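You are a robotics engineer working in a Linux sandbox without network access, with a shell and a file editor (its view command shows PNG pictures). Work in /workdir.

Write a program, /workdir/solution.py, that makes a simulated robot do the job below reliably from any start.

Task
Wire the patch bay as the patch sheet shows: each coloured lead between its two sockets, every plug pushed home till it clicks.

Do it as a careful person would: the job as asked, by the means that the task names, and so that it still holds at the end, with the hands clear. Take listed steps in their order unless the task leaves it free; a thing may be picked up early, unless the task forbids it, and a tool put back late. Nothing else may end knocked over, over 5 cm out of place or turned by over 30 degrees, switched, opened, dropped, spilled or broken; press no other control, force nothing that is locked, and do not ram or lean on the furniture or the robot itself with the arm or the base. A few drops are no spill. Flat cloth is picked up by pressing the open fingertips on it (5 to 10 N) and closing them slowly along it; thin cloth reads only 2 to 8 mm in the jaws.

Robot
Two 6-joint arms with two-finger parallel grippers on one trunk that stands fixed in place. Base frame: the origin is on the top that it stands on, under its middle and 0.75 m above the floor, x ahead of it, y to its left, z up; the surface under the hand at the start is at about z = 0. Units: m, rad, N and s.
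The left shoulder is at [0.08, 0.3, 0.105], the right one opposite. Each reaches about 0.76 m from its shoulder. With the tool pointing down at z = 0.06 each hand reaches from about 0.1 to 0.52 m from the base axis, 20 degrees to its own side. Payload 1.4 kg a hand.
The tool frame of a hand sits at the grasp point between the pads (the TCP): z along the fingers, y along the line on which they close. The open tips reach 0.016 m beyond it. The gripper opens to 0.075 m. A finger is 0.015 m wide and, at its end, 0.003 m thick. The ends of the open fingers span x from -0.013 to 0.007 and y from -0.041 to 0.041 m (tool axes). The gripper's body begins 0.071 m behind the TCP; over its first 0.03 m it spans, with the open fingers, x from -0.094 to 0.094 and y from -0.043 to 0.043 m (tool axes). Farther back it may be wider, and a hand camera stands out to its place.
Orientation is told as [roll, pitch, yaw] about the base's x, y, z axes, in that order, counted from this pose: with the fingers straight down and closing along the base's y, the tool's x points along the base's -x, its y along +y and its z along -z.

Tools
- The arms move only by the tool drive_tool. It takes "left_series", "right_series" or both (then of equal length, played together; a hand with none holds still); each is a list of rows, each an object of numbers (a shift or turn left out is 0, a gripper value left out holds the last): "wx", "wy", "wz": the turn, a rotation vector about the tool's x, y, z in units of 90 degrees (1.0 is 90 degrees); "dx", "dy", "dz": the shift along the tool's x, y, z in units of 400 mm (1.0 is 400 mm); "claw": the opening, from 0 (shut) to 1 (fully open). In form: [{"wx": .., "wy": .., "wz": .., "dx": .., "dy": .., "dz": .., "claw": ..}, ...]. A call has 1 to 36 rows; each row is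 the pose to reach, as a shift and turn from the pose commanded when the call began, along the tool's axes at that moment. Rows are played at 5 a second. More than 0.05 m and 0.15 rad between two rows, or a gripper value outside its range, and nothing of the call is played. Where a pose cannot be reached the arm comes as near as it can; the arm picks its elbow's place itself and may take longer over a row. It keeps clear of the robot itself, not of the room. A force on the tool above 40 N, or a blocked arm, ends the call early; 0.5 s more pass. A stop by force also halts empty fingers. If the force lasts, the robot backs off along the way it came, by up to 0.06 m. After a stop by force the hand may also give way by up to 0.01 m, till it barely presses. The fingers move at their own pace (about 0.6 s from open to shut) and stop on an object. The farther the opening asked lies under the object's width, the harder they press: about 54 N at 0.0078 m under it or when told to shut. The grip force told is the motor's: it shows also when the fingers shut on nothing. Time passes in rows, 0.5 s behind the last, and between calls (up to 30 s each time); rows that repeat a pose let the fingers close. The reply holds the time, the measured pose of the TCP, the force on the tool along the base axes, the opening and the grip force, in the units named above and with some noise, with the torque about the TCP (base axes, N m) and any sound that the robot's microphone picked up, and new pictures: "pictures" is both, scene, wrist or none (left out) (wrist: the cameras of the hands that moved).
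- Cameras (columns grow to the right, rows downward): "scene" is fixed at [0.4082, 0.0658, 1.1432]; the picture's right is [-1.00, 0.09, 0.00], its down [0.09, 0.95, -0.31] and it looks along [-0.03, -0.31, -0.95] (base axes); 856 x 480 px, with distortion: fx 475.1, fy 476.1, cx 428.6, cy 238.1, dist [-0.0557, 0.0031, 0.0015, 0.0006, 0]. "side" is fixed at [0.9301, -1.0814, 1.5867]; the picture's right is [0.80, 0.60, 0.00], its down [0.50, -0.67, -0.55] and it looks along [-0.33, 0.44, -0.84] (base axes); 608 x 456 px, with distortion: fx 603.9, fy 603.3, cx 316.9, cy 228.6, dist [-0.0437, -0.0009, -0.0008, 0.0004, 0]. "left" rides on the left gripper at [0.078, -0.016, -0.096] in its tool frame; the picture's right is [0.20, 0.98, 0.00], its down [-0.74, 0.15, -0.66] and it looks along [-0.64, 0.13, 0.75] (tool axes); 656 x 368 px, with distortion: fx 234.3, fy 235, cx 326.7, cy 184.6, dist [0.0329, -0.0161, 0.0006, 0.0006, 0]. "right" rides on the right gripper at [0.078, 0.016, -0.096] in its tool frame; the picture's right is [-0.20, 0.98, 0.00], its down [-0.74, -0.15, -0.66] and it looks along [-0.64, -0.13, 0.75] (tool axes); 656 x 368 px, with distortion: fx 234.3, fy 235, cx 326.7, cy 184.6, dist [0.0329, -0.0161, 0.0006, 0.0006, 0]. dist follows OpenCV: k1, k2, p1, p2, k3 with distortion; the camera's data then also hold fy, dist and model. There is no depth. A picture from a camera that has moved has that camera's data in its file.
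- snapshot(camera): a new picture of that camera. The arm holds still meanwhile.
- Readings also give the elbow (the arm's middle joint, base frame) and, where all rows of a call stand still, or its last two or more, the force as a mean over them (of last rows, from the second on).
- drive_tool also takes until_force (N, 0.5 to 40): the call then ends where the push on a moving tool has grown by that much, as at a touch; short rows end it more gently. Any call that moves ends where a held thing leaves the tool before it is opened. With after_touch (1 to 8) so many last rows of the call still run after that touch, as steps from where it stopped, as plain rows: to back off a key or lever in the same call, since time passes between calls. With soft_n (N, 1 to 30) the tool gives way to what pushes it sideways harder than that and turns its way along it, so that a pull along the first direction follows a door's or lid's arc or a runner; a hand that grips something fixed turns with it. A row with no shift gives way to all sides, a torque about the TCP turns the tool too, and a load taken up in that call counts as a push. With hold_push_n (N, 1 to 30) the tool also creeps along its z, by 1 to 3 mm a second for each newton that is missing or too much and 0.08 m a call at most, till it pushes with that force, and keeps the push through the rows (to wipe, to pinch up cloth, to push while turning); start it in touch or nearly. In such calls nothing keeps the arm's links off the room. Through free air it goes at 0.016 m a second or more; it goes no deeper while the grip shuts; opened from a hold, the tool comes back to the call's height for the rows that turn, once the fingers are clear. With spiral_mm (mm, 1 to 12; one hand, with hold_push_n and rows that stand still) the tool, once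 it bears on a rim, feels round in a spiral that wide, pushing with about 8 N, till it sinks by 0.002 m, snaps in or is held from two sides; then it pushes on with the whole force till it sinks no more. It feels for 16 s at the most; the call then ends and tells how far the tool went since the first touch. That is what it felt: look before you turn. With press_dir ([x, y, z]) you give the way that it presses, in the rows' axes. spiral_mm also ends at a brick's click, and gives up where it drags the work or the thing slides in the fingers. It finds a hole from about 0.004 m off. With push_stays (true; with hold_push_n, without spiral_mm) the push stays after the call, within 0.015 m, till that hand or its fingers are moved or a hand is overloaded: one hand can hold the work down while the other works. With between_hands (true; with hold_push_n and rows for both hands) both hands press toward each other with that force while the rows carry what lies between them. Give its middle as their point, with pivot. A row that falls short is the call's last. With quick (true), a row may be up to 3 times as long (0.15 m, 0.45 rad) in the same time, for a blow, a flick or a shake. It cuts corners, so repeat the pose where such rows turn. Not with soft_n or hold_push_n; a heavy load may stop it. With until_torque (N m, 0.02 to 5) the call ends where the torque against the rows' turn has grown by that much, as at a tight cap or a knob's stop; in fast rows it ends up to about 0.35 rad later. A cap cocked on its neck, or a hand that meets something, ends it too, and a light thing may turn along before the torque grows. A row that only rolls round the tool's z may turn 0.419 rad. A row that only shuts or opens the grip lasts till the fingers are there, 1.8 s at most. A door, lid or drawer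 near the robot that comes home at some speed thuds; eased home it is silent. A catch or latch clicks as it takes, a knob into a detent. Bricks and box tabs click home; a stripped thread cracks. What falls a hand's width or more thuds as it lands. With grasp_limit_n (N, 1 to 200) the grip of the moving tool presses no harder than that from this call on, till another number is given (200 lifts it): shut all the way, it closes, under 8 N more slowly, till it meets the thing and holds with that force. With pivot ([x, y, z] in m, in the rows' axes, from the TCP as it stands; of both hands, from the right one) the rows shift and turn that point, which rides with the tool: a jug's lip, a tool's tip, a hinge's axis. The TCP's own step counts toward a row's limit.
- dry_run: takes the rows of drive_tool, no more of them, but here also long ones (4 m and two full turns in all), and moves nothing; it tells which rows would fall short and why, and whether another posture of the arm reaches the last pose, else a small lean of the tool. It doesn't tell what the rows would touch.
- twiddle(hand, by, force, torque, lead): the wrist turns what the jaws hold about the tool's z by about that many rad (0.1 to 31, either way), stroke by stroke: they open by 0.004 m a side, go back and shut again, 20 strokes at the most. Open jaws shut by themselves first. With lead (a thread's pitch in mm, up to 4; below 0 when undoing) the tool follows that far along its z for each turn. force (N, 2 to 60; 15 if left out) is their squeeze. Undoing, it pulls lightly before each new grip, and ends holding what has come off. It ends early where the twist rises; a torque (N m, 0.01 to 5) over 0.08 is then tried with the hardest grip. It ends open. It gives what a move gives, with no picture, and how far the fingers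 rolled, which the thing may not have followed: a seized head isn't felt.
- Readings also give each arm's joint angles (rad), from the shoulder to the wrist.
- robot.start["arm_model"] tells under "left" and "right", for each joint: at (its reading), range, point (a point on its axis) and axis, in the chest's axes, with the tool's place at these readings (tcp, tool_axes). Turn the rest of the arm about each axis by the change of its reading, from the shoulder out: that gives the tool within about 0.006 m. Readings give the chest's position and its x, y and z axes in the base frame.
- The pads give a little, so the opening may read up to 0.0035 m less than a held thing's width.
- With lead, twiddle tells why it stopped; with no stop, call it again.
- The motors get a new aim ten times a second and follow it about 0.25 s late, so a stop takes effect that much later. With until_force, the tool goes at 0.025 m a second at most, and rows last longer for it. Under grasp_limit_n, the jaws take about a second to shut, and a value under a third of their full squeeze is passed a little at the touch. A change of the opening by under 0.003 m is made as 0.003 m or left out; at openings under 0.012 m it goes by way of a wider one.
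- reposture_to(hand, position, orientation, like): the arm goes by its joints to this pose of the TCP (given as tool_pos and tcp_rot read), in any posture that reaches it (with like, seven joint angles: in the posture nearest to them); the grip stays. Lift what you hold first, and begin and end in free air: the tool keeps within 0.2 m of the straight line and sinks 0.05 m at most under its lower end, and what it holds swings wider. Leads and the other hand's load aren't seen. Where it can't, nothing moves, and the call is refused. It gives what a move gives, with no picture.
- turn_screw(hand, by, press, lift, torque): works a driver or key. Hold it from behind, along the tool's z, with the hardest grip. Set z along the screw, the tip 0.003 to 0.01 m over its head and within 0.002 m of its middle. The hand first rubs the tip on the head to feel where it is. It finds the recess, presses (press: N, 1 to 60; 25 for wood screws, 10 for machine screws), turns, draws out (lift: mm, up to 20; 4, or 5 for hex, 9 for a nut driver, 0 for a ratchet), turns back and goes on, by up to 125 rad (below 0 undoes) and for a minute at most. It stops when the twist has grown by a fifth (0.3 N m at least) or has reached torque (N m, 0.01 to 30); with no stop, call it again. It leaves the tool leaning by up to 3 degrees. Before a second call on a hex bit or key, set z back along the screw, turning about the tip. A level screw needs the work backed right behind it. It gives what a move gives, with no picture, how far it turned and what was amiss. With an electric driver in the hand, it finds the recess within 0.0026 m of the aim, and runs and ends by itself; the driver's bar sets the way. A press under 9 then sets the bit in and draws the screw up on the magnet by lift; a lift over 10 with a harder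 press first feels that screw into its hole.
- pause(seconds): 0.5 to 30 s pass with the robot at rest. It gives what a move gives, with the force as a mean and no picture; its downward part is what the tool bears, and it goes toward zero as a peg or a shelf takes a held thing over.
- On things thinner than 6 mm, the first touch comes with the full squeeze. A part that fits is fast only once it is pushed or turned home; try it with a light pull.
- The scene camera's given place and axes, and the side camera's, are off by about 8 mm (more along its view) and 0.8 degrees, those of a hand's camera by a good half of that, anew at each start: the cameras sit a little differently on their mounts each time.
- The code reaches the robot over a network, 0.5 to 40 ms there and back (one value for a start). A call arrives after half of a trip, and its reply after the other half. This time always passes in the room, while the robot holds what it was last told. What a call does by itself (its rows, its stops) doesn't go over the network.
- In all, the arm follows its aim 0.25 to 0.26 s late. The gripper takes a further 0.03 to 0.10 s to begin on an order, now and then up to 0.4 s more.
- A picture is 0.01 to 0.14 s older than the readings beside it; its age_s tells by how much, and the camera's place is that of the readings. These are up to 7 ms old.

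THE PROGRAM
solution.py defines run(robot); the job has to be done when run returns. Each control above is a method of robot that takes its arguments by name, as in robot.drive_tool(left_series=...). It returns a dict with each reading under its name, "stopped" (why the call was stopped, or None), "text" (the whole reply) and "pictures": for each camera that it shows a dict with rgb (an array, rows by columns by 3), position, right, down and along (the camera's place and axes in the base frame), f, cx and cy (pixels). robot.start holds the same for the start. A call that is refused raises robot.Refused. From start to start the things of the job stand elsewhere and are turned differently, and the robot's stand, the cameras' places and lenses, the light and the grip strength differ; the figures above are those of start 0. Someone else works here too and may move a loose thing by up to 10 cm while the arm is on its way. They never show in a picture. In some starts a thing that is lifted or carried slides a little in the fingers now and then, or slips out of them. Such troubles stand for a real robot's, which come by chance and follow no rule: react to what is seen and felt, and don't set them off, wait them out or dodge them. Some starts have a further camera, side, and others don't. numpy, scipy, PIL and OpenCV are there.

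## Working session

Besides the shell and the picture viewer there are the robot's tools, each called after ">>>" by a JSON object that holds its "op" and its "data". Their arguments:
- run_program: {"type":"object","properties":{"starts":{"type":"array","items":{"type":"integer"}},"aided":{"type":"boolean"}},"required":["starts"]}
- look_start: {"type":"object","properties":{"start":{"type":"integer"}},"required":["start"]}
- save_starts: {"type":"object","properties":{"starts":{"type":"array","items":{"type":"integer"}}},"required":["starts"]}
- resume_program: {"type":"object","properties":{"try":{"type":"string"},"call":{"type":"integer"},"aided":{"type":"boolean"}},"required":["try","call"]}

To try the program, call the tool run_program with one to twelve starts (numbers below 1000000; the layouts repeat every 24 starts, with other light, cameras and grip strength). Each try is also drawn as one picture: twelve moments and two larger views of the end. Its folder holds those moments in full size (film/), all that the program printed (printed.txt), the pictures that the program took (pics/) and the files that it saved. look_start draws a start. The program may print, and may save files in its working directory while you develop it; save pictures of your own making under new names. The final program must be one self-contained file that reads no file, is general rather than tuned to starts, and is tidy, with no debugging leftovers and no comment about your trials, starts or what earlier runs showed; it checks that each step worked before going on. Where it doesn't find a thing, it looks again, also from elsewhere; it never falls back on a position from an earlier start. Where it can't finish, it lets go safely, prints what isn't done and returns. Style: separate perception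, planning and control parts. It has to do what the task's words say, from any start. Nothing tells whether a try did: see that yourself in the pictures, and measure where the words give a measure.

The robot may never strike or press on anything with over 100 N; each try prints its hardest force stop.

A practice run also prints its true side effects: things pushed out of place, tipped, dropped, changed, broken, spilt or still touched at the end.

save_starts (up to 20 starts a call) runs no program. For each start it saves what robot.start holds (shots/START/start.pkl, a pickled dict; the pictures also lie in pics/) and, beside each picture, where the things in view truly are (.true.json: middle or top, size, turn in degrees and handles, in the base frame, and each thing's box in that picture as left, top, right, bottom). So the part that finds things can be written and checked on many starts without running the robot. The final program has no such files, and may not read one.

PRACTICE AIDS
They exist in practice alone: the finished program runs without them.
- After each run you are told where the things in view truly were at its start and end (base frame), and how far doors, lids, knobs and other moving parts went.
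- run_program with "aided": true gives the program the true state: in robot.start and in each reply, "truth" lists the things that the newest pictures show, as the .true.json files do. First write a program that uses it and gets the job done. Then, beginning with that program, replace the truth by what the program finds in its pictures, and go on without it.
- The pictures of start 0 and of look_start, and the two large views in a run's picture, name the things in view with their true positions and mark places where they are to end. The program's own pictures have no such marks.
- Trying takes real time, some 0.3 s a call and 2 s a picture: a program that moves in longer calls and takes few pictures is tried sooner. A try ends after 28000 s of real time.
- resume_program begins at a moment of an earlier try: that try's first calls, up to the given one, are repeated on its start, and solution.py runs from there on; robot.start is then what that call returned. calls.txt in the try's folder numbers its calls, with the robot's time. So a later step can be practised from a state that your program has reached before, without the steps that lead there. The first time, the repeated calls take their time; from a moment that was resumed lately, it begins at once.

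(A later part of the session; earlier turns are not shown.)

```bash
cd /workdir && cat src/30_plugs.py; cat dev.py; cat e25.py
```

```text
# =============================================================================
# Perception: plugs
# =============================================================================

# Places along a plug, counted from its middle toward its tip, and its radii.
BOOT_END, BOOT, SHOULDER, BARREL, COLLAR, SHAFT, TIP = -0.0385, -0.0345, -0.0277, -0.0125, 0.0026, 0.0086, 0.0385
RINGS = (0.0231, 0.0291)
BARREL_RADIUS, SHAFT_RADIUS = 0.0072, 0.0032
PLUG_SPACING = 0.048

# Hue as an angle in the plane (log red/green, log green/blue), its spread, and the least chroma.
HUES = {"yellow": (80, 20, 0.5), "orange": (47, 17, 0.7), "purple": (-56, 25, 0.3), "blue": (-132, 25, 0.3), "white": None}


class Plug:
    """A plug's middle and the direction of its tip, or a stack of them."""

    def __init__(self, middle, axis, score=0.0):
        self.middle, self.axis, self.score = np.asarray(middle, float), unit(axis), score
        self.doubt = 0.0

    @staticmethod
    def through(point, place, axis):
        """The plug whose given place along it lies at the point."""
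        return Plug(point - place * unit(axis), axis)

    def at(self, place):
        return self.middle + place * self.axis

    @property
    def tip(self):
        return self.at(TIP)

    @property
    def lean(self):
        return np.degrees(np.arccos(np.clip(-self.axis[..., 2], -1, 1)))

    def gaps(self, points, start=BOOT_END):
        """How far points are from the plug's axis between the given place and its tip."""
        along = np.clip((points - self.middle) @ self.axis, start, TIP)
        return norm(points - self.at(along[..., None]))

    def moved(self, pose):
        return Plug(pose.to_world(self.middle), self.axis @ pose.R.T, self.score)


def loose_in(hole):
    """A plug that sits in the hole short of home."""
    return Plug.through(hole - 0.017 * UP, TIP, -UP)


def colour_match(logs, colour):
    """From 0 to 1, how well logarithms of (red, green, blue) fit the colour's name."""
    u, v = logs[..., 0] - logs[..., 1], logs[..., 1] - logs[..., 2]
    chroma = np.hypot(u, v)
    if not HUES.get(colour):
        lit = ramp(logs[..., 1], 3.0, 4.2) if colour == "white" else 1.0
        return lit * ramp(np.hypot(u - 0.04, v - 0.04), 0.45, 0.22)
    hue, spread, least = HUES[colour]
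    off = (np.degrees(np.arctan2(v, u)) - hue + 180) % 360 - 180
    return ramp(chroma, 0.5 * least, 1.3 * least) * ramp(abs(off), 1.2 * spread, 0.6 * spread)


def channels_of(view, colour):
    """Brightness, two chroma channels and the match with the colour, as one image."""
    if colour not in view.channels:
        logs = cv2.GaussianBlur(view.logs, (0, 0), 0.8)
        image = np.dstack([cv2.GaussianBlur(view.grey, (0, 0), 0.5), logs[..., 0] - logs[..., 1],
                           logs[..., 1] - logs[..., 2], colour_match(logs, colour)])
        view.channels[colour] = image.astype(np.float32)
    return view.channels[colour]


def probe_table():
    """Groups of points on a plug as a camera sees it.

    A point is (along, aside, toward the camera) in metres, then (along, aside) in steps of about a pixel.
    """
    def front(place, radius, angle, step=0):
        return place, radius * np.sin(angle), radius * np.cos(angle), step, 0

    def flanks(places, radius):
        return [[(place, side * radius, 0, 0, side * step) for place in places for side in (-1, 1)] for step in (-1, 1)]

    def across(place, radius, angles):
        return [[front(place, radius, angle, step) for angle in angles] for step in (-1, 1)]

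    barrel = np.linspace(SHOULDER + 0.004, COLLAR - 0.003, 4)
    return {
        "skin": [[front(place, BARREL_RADIUS, angle) for place in barrel] for angle in (-0.6, 0, 0.6)],
        "barrel flanks": flanks(barrel, BARREL_RADIUS),
        "collar flanks": flanks([(COLLAR + SHAFT) / 2], BARREL_RADIUS),
        "shaft flanks": flanks([0.014, 0.020, 0.0263], SHAFT_RADIUS),
        "boot flanks": flanks([-0.033], 0.004),
        "shoulder": across(SHOULDER, BARREL_RADIUS, (-0.4, 0, 0.4)),
        "collar": across(COLLAR, BARREL_RADIUS, (-0.6, 0, 0.6)),
        "collar end": across(SHAFT, BARREL_RADIUS, (-0.9, 0.9)),
        "boot": [[front(-0.034, 0.004, angle) for angle in (-0.3, 0.3)]],
        "cable": [[front(place, 0.0025, 0) for place in (-0.043, -0.049)]],
        "rings": [[front(place + shift, SHAFT_RADIUS, angle) for place in RINGS for angle in (-0.4, 0.4)]
                  for shift in (-0.0024, 0, 0.0024)],
        "beside": [[(place, side * 0.011, 0, 0, side) for place in barrel[1:3] for side in (-1, 1)]],
    }


PROBES = {name: np.array(points, float) for name, points in probe_table().items()}


def plug_evidence(view, colour, plugs, blur=0.0, shaft=1.0):
    """From about 0 to 1 for each of the plugs: how well the view shows it. A blur forgives that much error."""
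    eye = view.pose.p - plugs.middle
    aside = unit(np.cross(plugs.axis, eye))
    axes = np.stack([plugs.axis, aside, np.cross(aside, plugs.axis)], 1)
    pixel = norm(eye) / view.focal[0]
    step = np.maximum(pixel, blur)
    table = np.concatenate([points.reshape(-1, 5) for points in PROBES.values()])
    own = table[:, :3] + step[:, None, None] * np.pad(table[:, 3:], ((0, 0), (0, 1)))
    values = view.sample(channels_of(view, colour), plugs.middle[:, None] + own @ axes)
    ends = np.cumsum([points[..., 0].size for points in PROBES.values()])[:-1]
    seen = {name: part.reshape((len(step),) + points.shape[:2] + (4,))
            for (name, points), part in zip(PROBES.items(), np.split(values, ends, axis=1))}

    def soft(x, scale=0.35):
        return x / (abs(x) + scale)

    def edge(name):
        jump = seen[name][:, 0] - seen[name][:, 1]
        return soft(norm(jump[..., :3] * [1, 0.7, 0.7])).mean(axis=1)

    def mean(name, channel):
        return seen[name][..., channel].mean(axis=(1, 2))

    skin, rings = seen["skin"], seen["rings"][..., 0]
    tint = mean("skin", 3)
    rough = soft(norm(np.diff(skin[..., :3], axis=2)), 0.6).mean(axis=(1, 2))
    shoulder = soft(np.diff(seen["shoulder"][..., 0], axis=1)).mean(axis=(1, 2))
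    boot = soft(skin[:, 1, :, 0].mean(axis=1) - mean("boot", 0))
    ring = soft(np.minimum(rings[:, 0], rings[:, 2]) - rings[:, 1], 0.2).mean(axis=1)
    score = (2.5 * edge("barrel flanks") + 0.7 * edge("collar flanks") + 0.4 * edge("boot flanks") + shoulder + 0.7 * boot
             + edge("collar") + 0.6 * edge("collar end") - 2.0 * rough + 2.0 * tint + 0.5 * mean("cable", 3)
             + shaft * (1.2 * edge("shaft flanks") + 1.5 * ring * ramp(step, 0.0016, 0.0008)))
    if HUES.get(colour):
        score -= 0.7 * mean("beside", 3) + 0.7 * seen["collar"][:, 1, :, 3].mean(axis=1)
    inside = (skin[..., 0] > 0).all(axis=(1, 2))
    return inside * score * (0.4 + 0.6 * ramp(tint, 0.0, 0.4)) / (6.0 + 1.2 * shaft)


def best_plug(judge, build, seeds, spread, rounds=7, starts=4, count=150):
    """Climb from the best seeds to the parameters whose plug the judge likes most.

    build makes plugs of parameters; judge(plugs, blur) scores them; spread is how far apart the seeds are.
    """
    random = np.random.default_rng(0)
    scores = np.concatenate([judge(build(seeds[i:i + 2000]), 0.002) for i in range(0, len(seeds), 2000)])
    chosen = []
    for index in np.argsort(-scores)[:200]:
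        if len(chosen) < starts and all(np.abs((seeds[index] - other) / spread).max() > 2 for other in chosen):
            chosen.append(seeds[index])
    found = []
    for centre in chosen:
        shape = np.diag(np.square(spread))
        for blur in np.geomspace(0.0015, 0.0002, rounds):
            tries = np.vstack([centre, random.multivariate_normal(centre, shape, count)])
            elite = tries[np.argsort(-judge(build(tries), blur))[:count // 8]]
            shape = 0.25 * shape + 0.9 * np.cov(elite.T)
            centre = elite[:count // 20].mean(axis=0)
        plugs = build(centre[None])
        found.append(Plug(plugs.middle[0], plugs.axis[0], float(judge(plugs, 0.0)[0])))
    return sorted(found, key=lambda plug: -plug.score)


def judge_in(views, colour, shaft=1.0):
    return lambda plugs, blur: np.mean([plug_evidence(view, colour, plugs, blur, shaft) for view in views], axis=0) - plugs.doubt


def grid_of(*axes):
    return np.stack(np.meshgrid(*axes, indexing="ij"), -1).reshape(-1, len(axes))


def cable_evidence(view, colour, lines):
    """From 0 to 1: how well the view shows a cable along the best of the lines, which are rows of points."""
    across = unit(np.cross(np.gradient(lines, axis=-2), lines - view.pose.p))
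    middle, left, right = (view.sample(channels_of(view, colour), lines + shift * across) for shift in (0.0, -0.0055, 0.0055))
    if HUES[colour]:
        hue, _, least = HUES[colour]
        weights, tint = np.array([0, np.cos(np.radians(hue)), np.sin(np.radians(hue)), 0]) / least, 1.0
    else:
        weights, tint = np.array([1.4, 0, 0, 0]), middle[..., 3]
    ridge = tint * ramp(middle @ weights - np.maximum(left @ weights, right @ weights), 0.05, 0.5)
    return np.where(view.sample(view.open, lines) > 0.5, ridge, 0.4).mean(axis=-1).max()


def trailing_cables(plug):
    """Lines along which the cable may leave a lying plug."""
    aside, skew, bend = grid_of([-0.002, 0.0, 0.002], np.arange(-0.24, 0.25, 0.06), np.arange(-12, 12.1, 1.5)).T[..., None]
    run = np.arange(0.005, 0.06, 0.005)
    off = aside + skew * run + bend * run ** 2
    return plug.at(BOOT_END - run[:, None]) + off[..., None] * np.cross(plug.axis, UP) - 0.003 * UP


def hanging_side(views, colour, held, expected):
    """To which side of the upright plug in the jaws its cable hangs down: 1 left, -1 right. In doubt, as expected."""
    drop = np.arange(0.0, 0.055, 0.005)[:, None]
    aside, slant = grid_of(np.arange(0.018, 0.1, 0.0015), np.arange(-0.4, 0.41, 0.05)).T[..., None, None]
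    margin = 0.14 * expected
    for view, side in product(views, (1, -1)):
        lines = held.moved(view.tool).at(COLLAR) - drop * UP + side * (aside + slant * drop) * view.tool.R[:, 1]
        margin += side * cable_evidence(view, colour, lines)
    return 1 if margin >= 0 else -1


def lying_plugs(view, colour, centre, reach, cable_weight=0.3):
    """Plugs that lie flat on the table within reach (x, y) of the centre; the best first."""
    places = grid_of(*[np.arange(at - half, at + half, 0.004) for at, half in zip(centre, reach)], [BARREL_RADIUS])
    ring = np.column_stack([np.cos(np.arange(8) * np.pi / 4), np.sin(np.arange(8) * np.pi / 4), np.zeros(8)])
    blob = view.sample(channels_of(view, colour), places[:, None] + 0.003 * ring[::2]).mean(axis=1)
    likely = blob[:, 3] * view.sample(view.open, places)
    if not HUES[colour]:
        around = np.sort(view.sample(view.grey, places[:, None] + 0.016 * ring), axis=1)[:, 4]
        likely *= ramp(blob[:, 0], 3.5, 5.6) * ramp(blob[:, 0] - around, 0.1, 0.8)
    chosen = np.argsort(-likely)[:600]
    chosen = chosen[likely[chosen] > 0.15]
    if not len(chosen):
        return []
    seeds = np.array([[x, y, angle] for x, y, _ in places[chosen] for angle in np.radians(np.arange(0, 360, 15))])

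    def build(x):
        axis = np.column_stack([np.cos(x[:, 2]), np.sin(x[:, 2]), np.zeros(len(x))])
        return Plug.through(np.column_stack([x[:, :2], np.full(len(x), BARREL_RADIUS)]), BARREL, axis)
    judge, spread = judge_in([view], colour), np.array([0.003, 0.003, 0.15])
    plugs = best_plug(judge, build, seeds, spread, starts=6)
    flips = [np.append(plug.at(BARREL)[:2], np.arctan2(-plug.axis[1], -plug.axis[0])) for plug in distinct(plugs)[:3]]
    plugs += [best_plug(judge, build, flip[None], spread)[0] for flip in flips]
    for plug in plugs:
        plug.score += cable_weight * (cable_evidence(view, colour, trailing_cables(plug)) - 0.9)
    return distinct([plug for plug in plugs if view.sample(view.open, plug.at(BARREL)) > 0.5])


def distinct(plugs, apart=0.012):
    """The best of the plugs in each place, the best of all first."""
    kept = []
    for plug in sorted(plugs, key=lambda plug: -plug.score):
        if all(norm(plug.at(BARREL) - other.at(BARREL)) > apart for other in kept):
            kept.append(plug)
    return kept


def held_plug(views, colour, guess, spread):
    """The plug in the jaws, in the tool's frame, from views in which it sat the same way."""
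    def build(x):
        pitch = np.arctan2(guess.axis[0], guess.axis[2]) + x[:, 3]
        axis = np.column_stack([np.sin(pitch), x[:, 4], np.cos(pitch)])
        facing = np.column_stack([np.cos(pitch), np.zeros(len(x)), -np.sin(pitch)])
        plugs = Plug(guess.middle * [1, 0, 1] + x[:, :1] * axis + x[:, 1:2] * facing + x[:, 2:3] * [0, 1, 0], axis)
        plugs.doubt = 0.008 * np.sum(np.square(x / doubt), axis=1)
        return plugs

    def judge(plugs, blur):
        return np.mean([plug_evidence(view, colour, plugs.moved(view.tool), blur) for view in views], axis=0) - plugs.doubt
    colour = colour if HUES[colour] else "grey"
    doubt = np.array([3 * spread, spread, 0.002, 15 * spread, 0.03])
    seeds = np.random.default_rng(0).normal(size=(1200, 5)) * doubt
    return best_plug(judge, build, seeds, np.array([0.002, 0.002, 0.001, 0.04, 0.02]), rounds=10, starts=2)[0]


def standing_plugs(view, colour, near, reach, holes, most_lean=27):
    """Plugs whose tips rest on the bay, or loosely in one of the holes, within reach of a point; the best first."""
    def build(x):
        lean = np.maximum(norm(x[:, 3:]), 1e-6)[:, None]
        plugs = Plug.through(near * [1, 1, 0] + x[:, :3] + BAY_HEIGHT * UP, TIP, np.column_stack([x[:, 3:] * np.sin(lean) / lean, -np.cos(lean)]))
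        in_hole = norm(plugs.tip[:, None, :2] - holes[:, :2]).min(axis=1, initial=1.0) < 0.005
        rise = x[:, 2] - SHAFT_RADIUS * (1 - np.cos(lean[:, 0]))
        plugs.doubt = 0.02 * np.square((rise - np.where(in_hole, np.clip(rise, -0.01, 0.0), 0.0)) / 0.002)
        return plugs
    most = np.radians(most_lean)
    count = int(np.clip(1.2e8 * (reach * most) ** 2, 2000, 300000))
    seeds = np.random.default_rng(0).uniform([-reach, -reach, -0.002, -most, -most], [reach, reach, 0.002, most, most], (count, 5))
    seeds = seeds[norm(seeds[:, 3:]) < most + 0.15]
    image, plugs = channels_of(view, colour), build(seeds)
    skin, boot = (view.sample(image, np.stack([plugs.at(place) for place in places])).mean(axis=0) for places in ((-0.021, -0.004), (BOOT,)))
    seeds = seeds[np.argsort(-skin[:, 3] - 0.5 * ramp(skin[:, 0] - boot[:, 0], -0.3, 1.0))[:20000]]
    sunk = [np.append((hole - near)[:2], [-0.009, *lean]) for hole in holes if norm((hole - near)[:2]) < 1.4 * reach
            for lean in grid_of([-0.1, 0.0, 0.1], [-0.1, 0.0, 0.1])]
    seeds = np.vstack([seeds, *sunk])
    return distinct(best_plug(judge_in([view], colour), build, seeds, np.array([0.004, 0.004, 0.002, 0.08, 0.08]), rounds=10))


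def seated_plug(views, colour, hole):
    """The plug that sits in a socket, loosely or all the way home."""
    def build(x):
        plugs = Plug.through(hole + x[:, :3] * [1, 1, 0], SHAFT + abs(x[:, 2:3]), np.column_stack([x[:, 3:], -np.ones(len(x))]))
        wobble = np.interp(abs(x[:, 2]), [0.012, 0.018], [0.03, 0.12])
        plugs.doubt = 0.02 * (np.square(norm(x[:, :2]) / 0.002) + np.square(norm(x[:, 3:]) / wobble) + np.maximum(abs(x[:, 2]) / 0.022, 1) ** 8 - 1)
        return plugs
    seeds = np.random.default_rng(0).uniform([-0.002, -0.002, 0, -0.12, -0.12], [0.002, 0.002, 0.022, 0.12, 0.12], (900, 5))
    return best_plug(judge_in(views, colour, 0.0), build, seeds, np.array([0.001, 0.001, 0.003, 0.04, 0.04]), starts=2)[0]


# ---- development harness (not part of the final program)
import pickle, time, os, copy, glob, traceback, io
from collections import namedtuple
np.set_printoptions(precision=4,suppress=True,linewidth=170)
KEYS=('clock','left_','right_','chest ')
def extra(r): return ' | '.join(l for l in r['text'].split('\n') if not l.startswith(KEYS+('stops so far',)) and 'joints allow' not in l)
STACK=[];CALL=[0];TRUTH=[[]];JOB=[None];NOTES=[]
def say(*a):
    with open('trace.txt','a') as f: print(*a,file=f)
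def note(*a):
    s=' '.join(str(x) for x in a);NOTES.append(s);say('##',s)
def mm(v,d=0): return '['+' '.join(f'{x*1000:.{d}f}' for x in v)+']'
def taxis(t):
    y=np.radians(t['yaw']);k=np.radians(t['tilt'])
    return np.array([-np.sin(y)*np.sin(k),np.cos(y)*np.sin(k),-np.cos(k)])
def tplugs(col): return [Plug(t['centre'],taxis(t)) for t in TRUTH[0] if t['name']==col+' jack plug']
def ypr(R):
    a=Rotation.from_matrix(R@FINGERS_DOWN).as_euler('ZYX',degrees=True);return f'{a[0]:.0f}/{-a[1]:.0f}/{a[2]:.0f}'
def record(r,**k):
    d={a:b for a,b in r.items() if a!='pictures'};d['pictures']={n:{a:(b if a!='rgb' else cv2.imencode('.png',b)[1]) for a,b in p.items()} for n,p in r.get('pictures',{}).items()}
    d.update(k,call=CALL[0],tag='.'.join(STACK))
    with open('log.pkl','ab') as f: pickle.dump(d,f)
    if r.get('truth') and r.get('pictures'): TRUTH[0]=r['truth']
class Wrap:
    def __init__(s,robot): s.r=robot;s.start=robot.start;s.Refused=robot.Refused
    def drive_tool(s,**k):
        r=s.r.drive_tool(**k);CALL[0]+=1;return r
    def dry_run(s,**k):
        r=s.r.dry_run(**k);CALL[0]+=1;return r
    def snapshot(s,**k):
        r=s.r.snapshot(**k);CALL[0]+=1;record(r);say(CALL[0],'snapshot',k);return r
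_play=Hand.play
def play(self,readings,claw,**o):
    ok=_play(self,readings,claw,**o);r=self.reply;a=self.arm
    record(r,side=self.side,command=(self.command.p,self.command.R),cal=(a.offsets,a.mount,a.shift),filled=dict(JOB[0].fitter.filled) if hasattr(JOB[0],'fitter') else {})
    P=self.pose;x=extra(r)
    say(f"{CALL[0]} {'.'.join(STACK[-2:])} t={r['clock']:.0f} p={mm(P.to_world(PAD))} {ypr(P.R)} e={mm(self.reading.p-self.command.p)} w={self.width*1000:.1f} {x[:220]}")
    if r['stopped'] or 'short by' in x or r.get('heard') not in (None,'','snap'): note(CALL[0],'.'.join(STACK[-1:]),re.sub(r'right hand out of reach.*?can: |stops so far[^|]*\| |\(right hand\)| \(1 is at the shoulder\)','',x)[:70])
    return ok
Hand.play=play
def short(x):
    if isinstance(x,Plug): return f'P({mm(x.middle,1)} {x.axis.round(2)} {x.score:.2f})'.replace('  ',' ')
    if isinstance(x,Clutter): return ''
    if isinstance(x,Grasp): return f'G({mm(x.spot)} {x.place} {x.aside} {x.heading:.0f}/{x.tilt:.0f})'
    if isinstance(x,(tuple,list)): return '('+', '.join(short(y) for y in x)+')'
    if isinstance(x,float): return f'{x:.4f}'
    if isinstance(x,Pose): return f'{mm(x.p,1)}'
    if isinstance(x,View): return 'view'
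    return str(x)[:60]
def traced(cls,name):
    f=getattr(cls,name)
    def g(*a,**k):
        STACK.append(name)
        try:
            r=f(*a,**k)
            if r is not None or name in('pinch','take_upright','find_standing'): say('   <',name,short(r))
            return r
        finally: STACK.pop()
    setattr(cls,name,g)
for cls in (Scout,Picker,Fitter,Job):
    for name,f in list(vars(cls).items()):
        if callable(f) and not name.startswith('_') and name not in ('look','upright','check_held','in_jaws','settle','empty','behind','close_look','heading_at','scene','spot_lead','look_for_plugs','advance','work','unfinished','find_free'): traced(cls,name)
_g=TablePlanner.grasp
def _grasp(*a,**k):
    r=_g(*a,**k);say('    grasp',short(r));return r
TablePlanner.grasp=_grasp
def versus(p,col):
    T=tplugs(col)
    if not T: return ''
    t=min(T,key=lambda t:norm(t.middle-p.middle));d=max((t.axis,t.axis*[-1,-1,1]),key=lambda d:d@p.axis)
    return f'err {mm(p.middle-t.middle,1)} tip {mm(p.tip-t.middle-TIP*d,1)} {np.degrees(np.arccos(min(1,d@p.axis))):.0f}deg'
def truths(col): return ' T:'+' '.join(f'{mm(t.middle)}/{t.lean:.0f}' for t in tplugs(col)) if tplugs(col) else ''
def spy(name):
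    f=globals()[name]
    def g(v,col,*a,**k):
        r=f(v,col,*a,**k);P=r if isinstance(r,list) else [r]
        if name=='held_plug':
            w=r.moved(v[-1].tool);say(f'     held th={upright_tilt(r):.0f} {mm(r.middle,1)} {r.score:.2f} tip {mm(w.tip,1)} lean {w.lean:.1f}',versus(w,col),'n',len(getattr(v[-1],'sockets',[])),'fix',mm(v[-1].tool.p-v[-1].reckoned.p,1),truths(col))
        else: say('    ',name,col,*[f'{mm(p.middle)}/{p.lean:.0f} {p.score:.2f} {versus(p,col)};' for p in P[:2]],truths(col))
        return r
    globals()[name]=g
_hs=hanging_side
def hanging_side(V,col,held,e):
    v=V[-1];r=_hs(V,col,held,e);T=sorted(tplugs(col),key=lambda t:t.middle[2]);say('     hanging',r,truths(col),mm(v.tool.to_own(T[0].middle)) if T else '');return r
for n in ('held_plug','lying_plugs','standing_plugs','seated_plug'): spy(n)
def _get(s): return {k:v for k,v in vars(s).items() if k not in('logs','grey','open','channels')}
def _set(s,d):
    vars(s).update(d);s.open=np.ones(s.rgb.shape[:2],np.float32);s.logs=np.log(s.rgb.astype(np.float32)+6);s.grey=np.log(s.rgb.mean(axis=2,dtype=np.float32)+12);s.channels={}
View.__getstate__=_get;View.__setstate__=_set
class Pk(pickle.Pickler):
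    def persistent_id(s,o):
        if isinstance(o,Wrap): return 'robot'
        if isinstance(o,dict) and 'pictures' in o: return 'reply'
        if isinstance(o,type) and o.__module__==Job.__module__: return 'c'+o.__name__
def checkpoint(job,i):
    r=job.hand.reply;b=io.BytesIO();Pk(b).dump((job,i));open(f'ck_{CALL[0]:04d}_{r["clock"]:.1f}_{r["right_tool_pos"][0]:.4f}_{r["right_tool_pos"][1]:.4f}.pkl','wb').write(b.getvalue());say('CHECKPOINT',i,'call',CALL[0])
def restore(robot,pattern='*/ck_*'):
    r=robot.start;F=glob.glob(f'/workdir/runs/{pattern}.pkl')
    def d(f):
        c,x,y=map(float,os.path.basename(f)[:-4].split('_')[2:]);return abs(c-r['clock'])/100+abs(x-r['right_tool_pos'][0])+abs(y-r['right_tool_pos'][1])
    f=min(F,key=d);print('resume',f[14:],round(d(f),4));CALL[0]=int(os.path.basename(f).split('_')[1])
    class U(pickle.Unpickler):
        def persistent_load(s,k): return robot if k=='robot' else r if k=='reply' else globals()[k[1:]]
    job,i=U(open(f,'rb')).load();job.room.arm=job.hand.arm
    return job,i
import builtins;_print=builtins.print
def print(*a,**k):
    if not k and str(a[0]).startswith('Setback'): note(CALL[0],*a)
    else: _print(*a,**k)
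def run(robot):
    robot=Wrap(robot);t=time.process_time()
    try: main(robot)
    except Trouble as e: note('TROUBLE',CALL[0],e)
    except Exception: note(re.sub(r'\s*[~^]{3,}','',traceback.format_exc())[-400:])
    print(' ; '.join(NOTES)[-900:]);print('cpu',round(time.process_time()-t))
WATCH=[False];EVERY=[]
def watch(job,y=-0.11):
    if WATCH[0]: return
    h=Hand(job.robot,'left');r=job.robot.dry_run if 0 else None
    h.reply=job.hand.reply;h.command=h.reading
    h.move(Pose([0.45,0.2,0.22],attitude(-50,35)),Pose([0.47,y,0.15],attitude(-85,50)),claw=0);WATCH[0]=True
_play2=Hand.play
def play2(self,readings,claw,**o):
    if not(WATCH[0] and self.side=='right'): return _play2(self,readings,claw,**o)
    n=4 if STACK and STACK[-1] in EVERY else 99;ok=True
    while readings and ok:
        part,readings=readings[:n],readings[n:]
        ok=_play2(self,part,claw,**(dict(o,pictures='none') if readings else o))
        if STACK[-1:] not in (['align'],['bear_down'],['push_in']): self.robot.snapshot(camera='left')
    return ok
Hand.play=play2
def play3(self,readings,claw,**o):
    ok=_play2(self,readings,claw,**o)
    if WATCH[0] and self.side=='right' and STACK[-2:]==['take_free','take_upright']:
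        self.robot.snapshot(camera='left');say('      ',truths('white'));self.robot.snapshot(camera='right')
    return ok
Hand.play=play3
def main(robot):
    job,i=restore(robot);JOB[0]=job;watch(job,-0.08)
    _un=job.unplug
    def un(*a): raise KeyError('stop')
    job.unplug=un
    job.advance()
```

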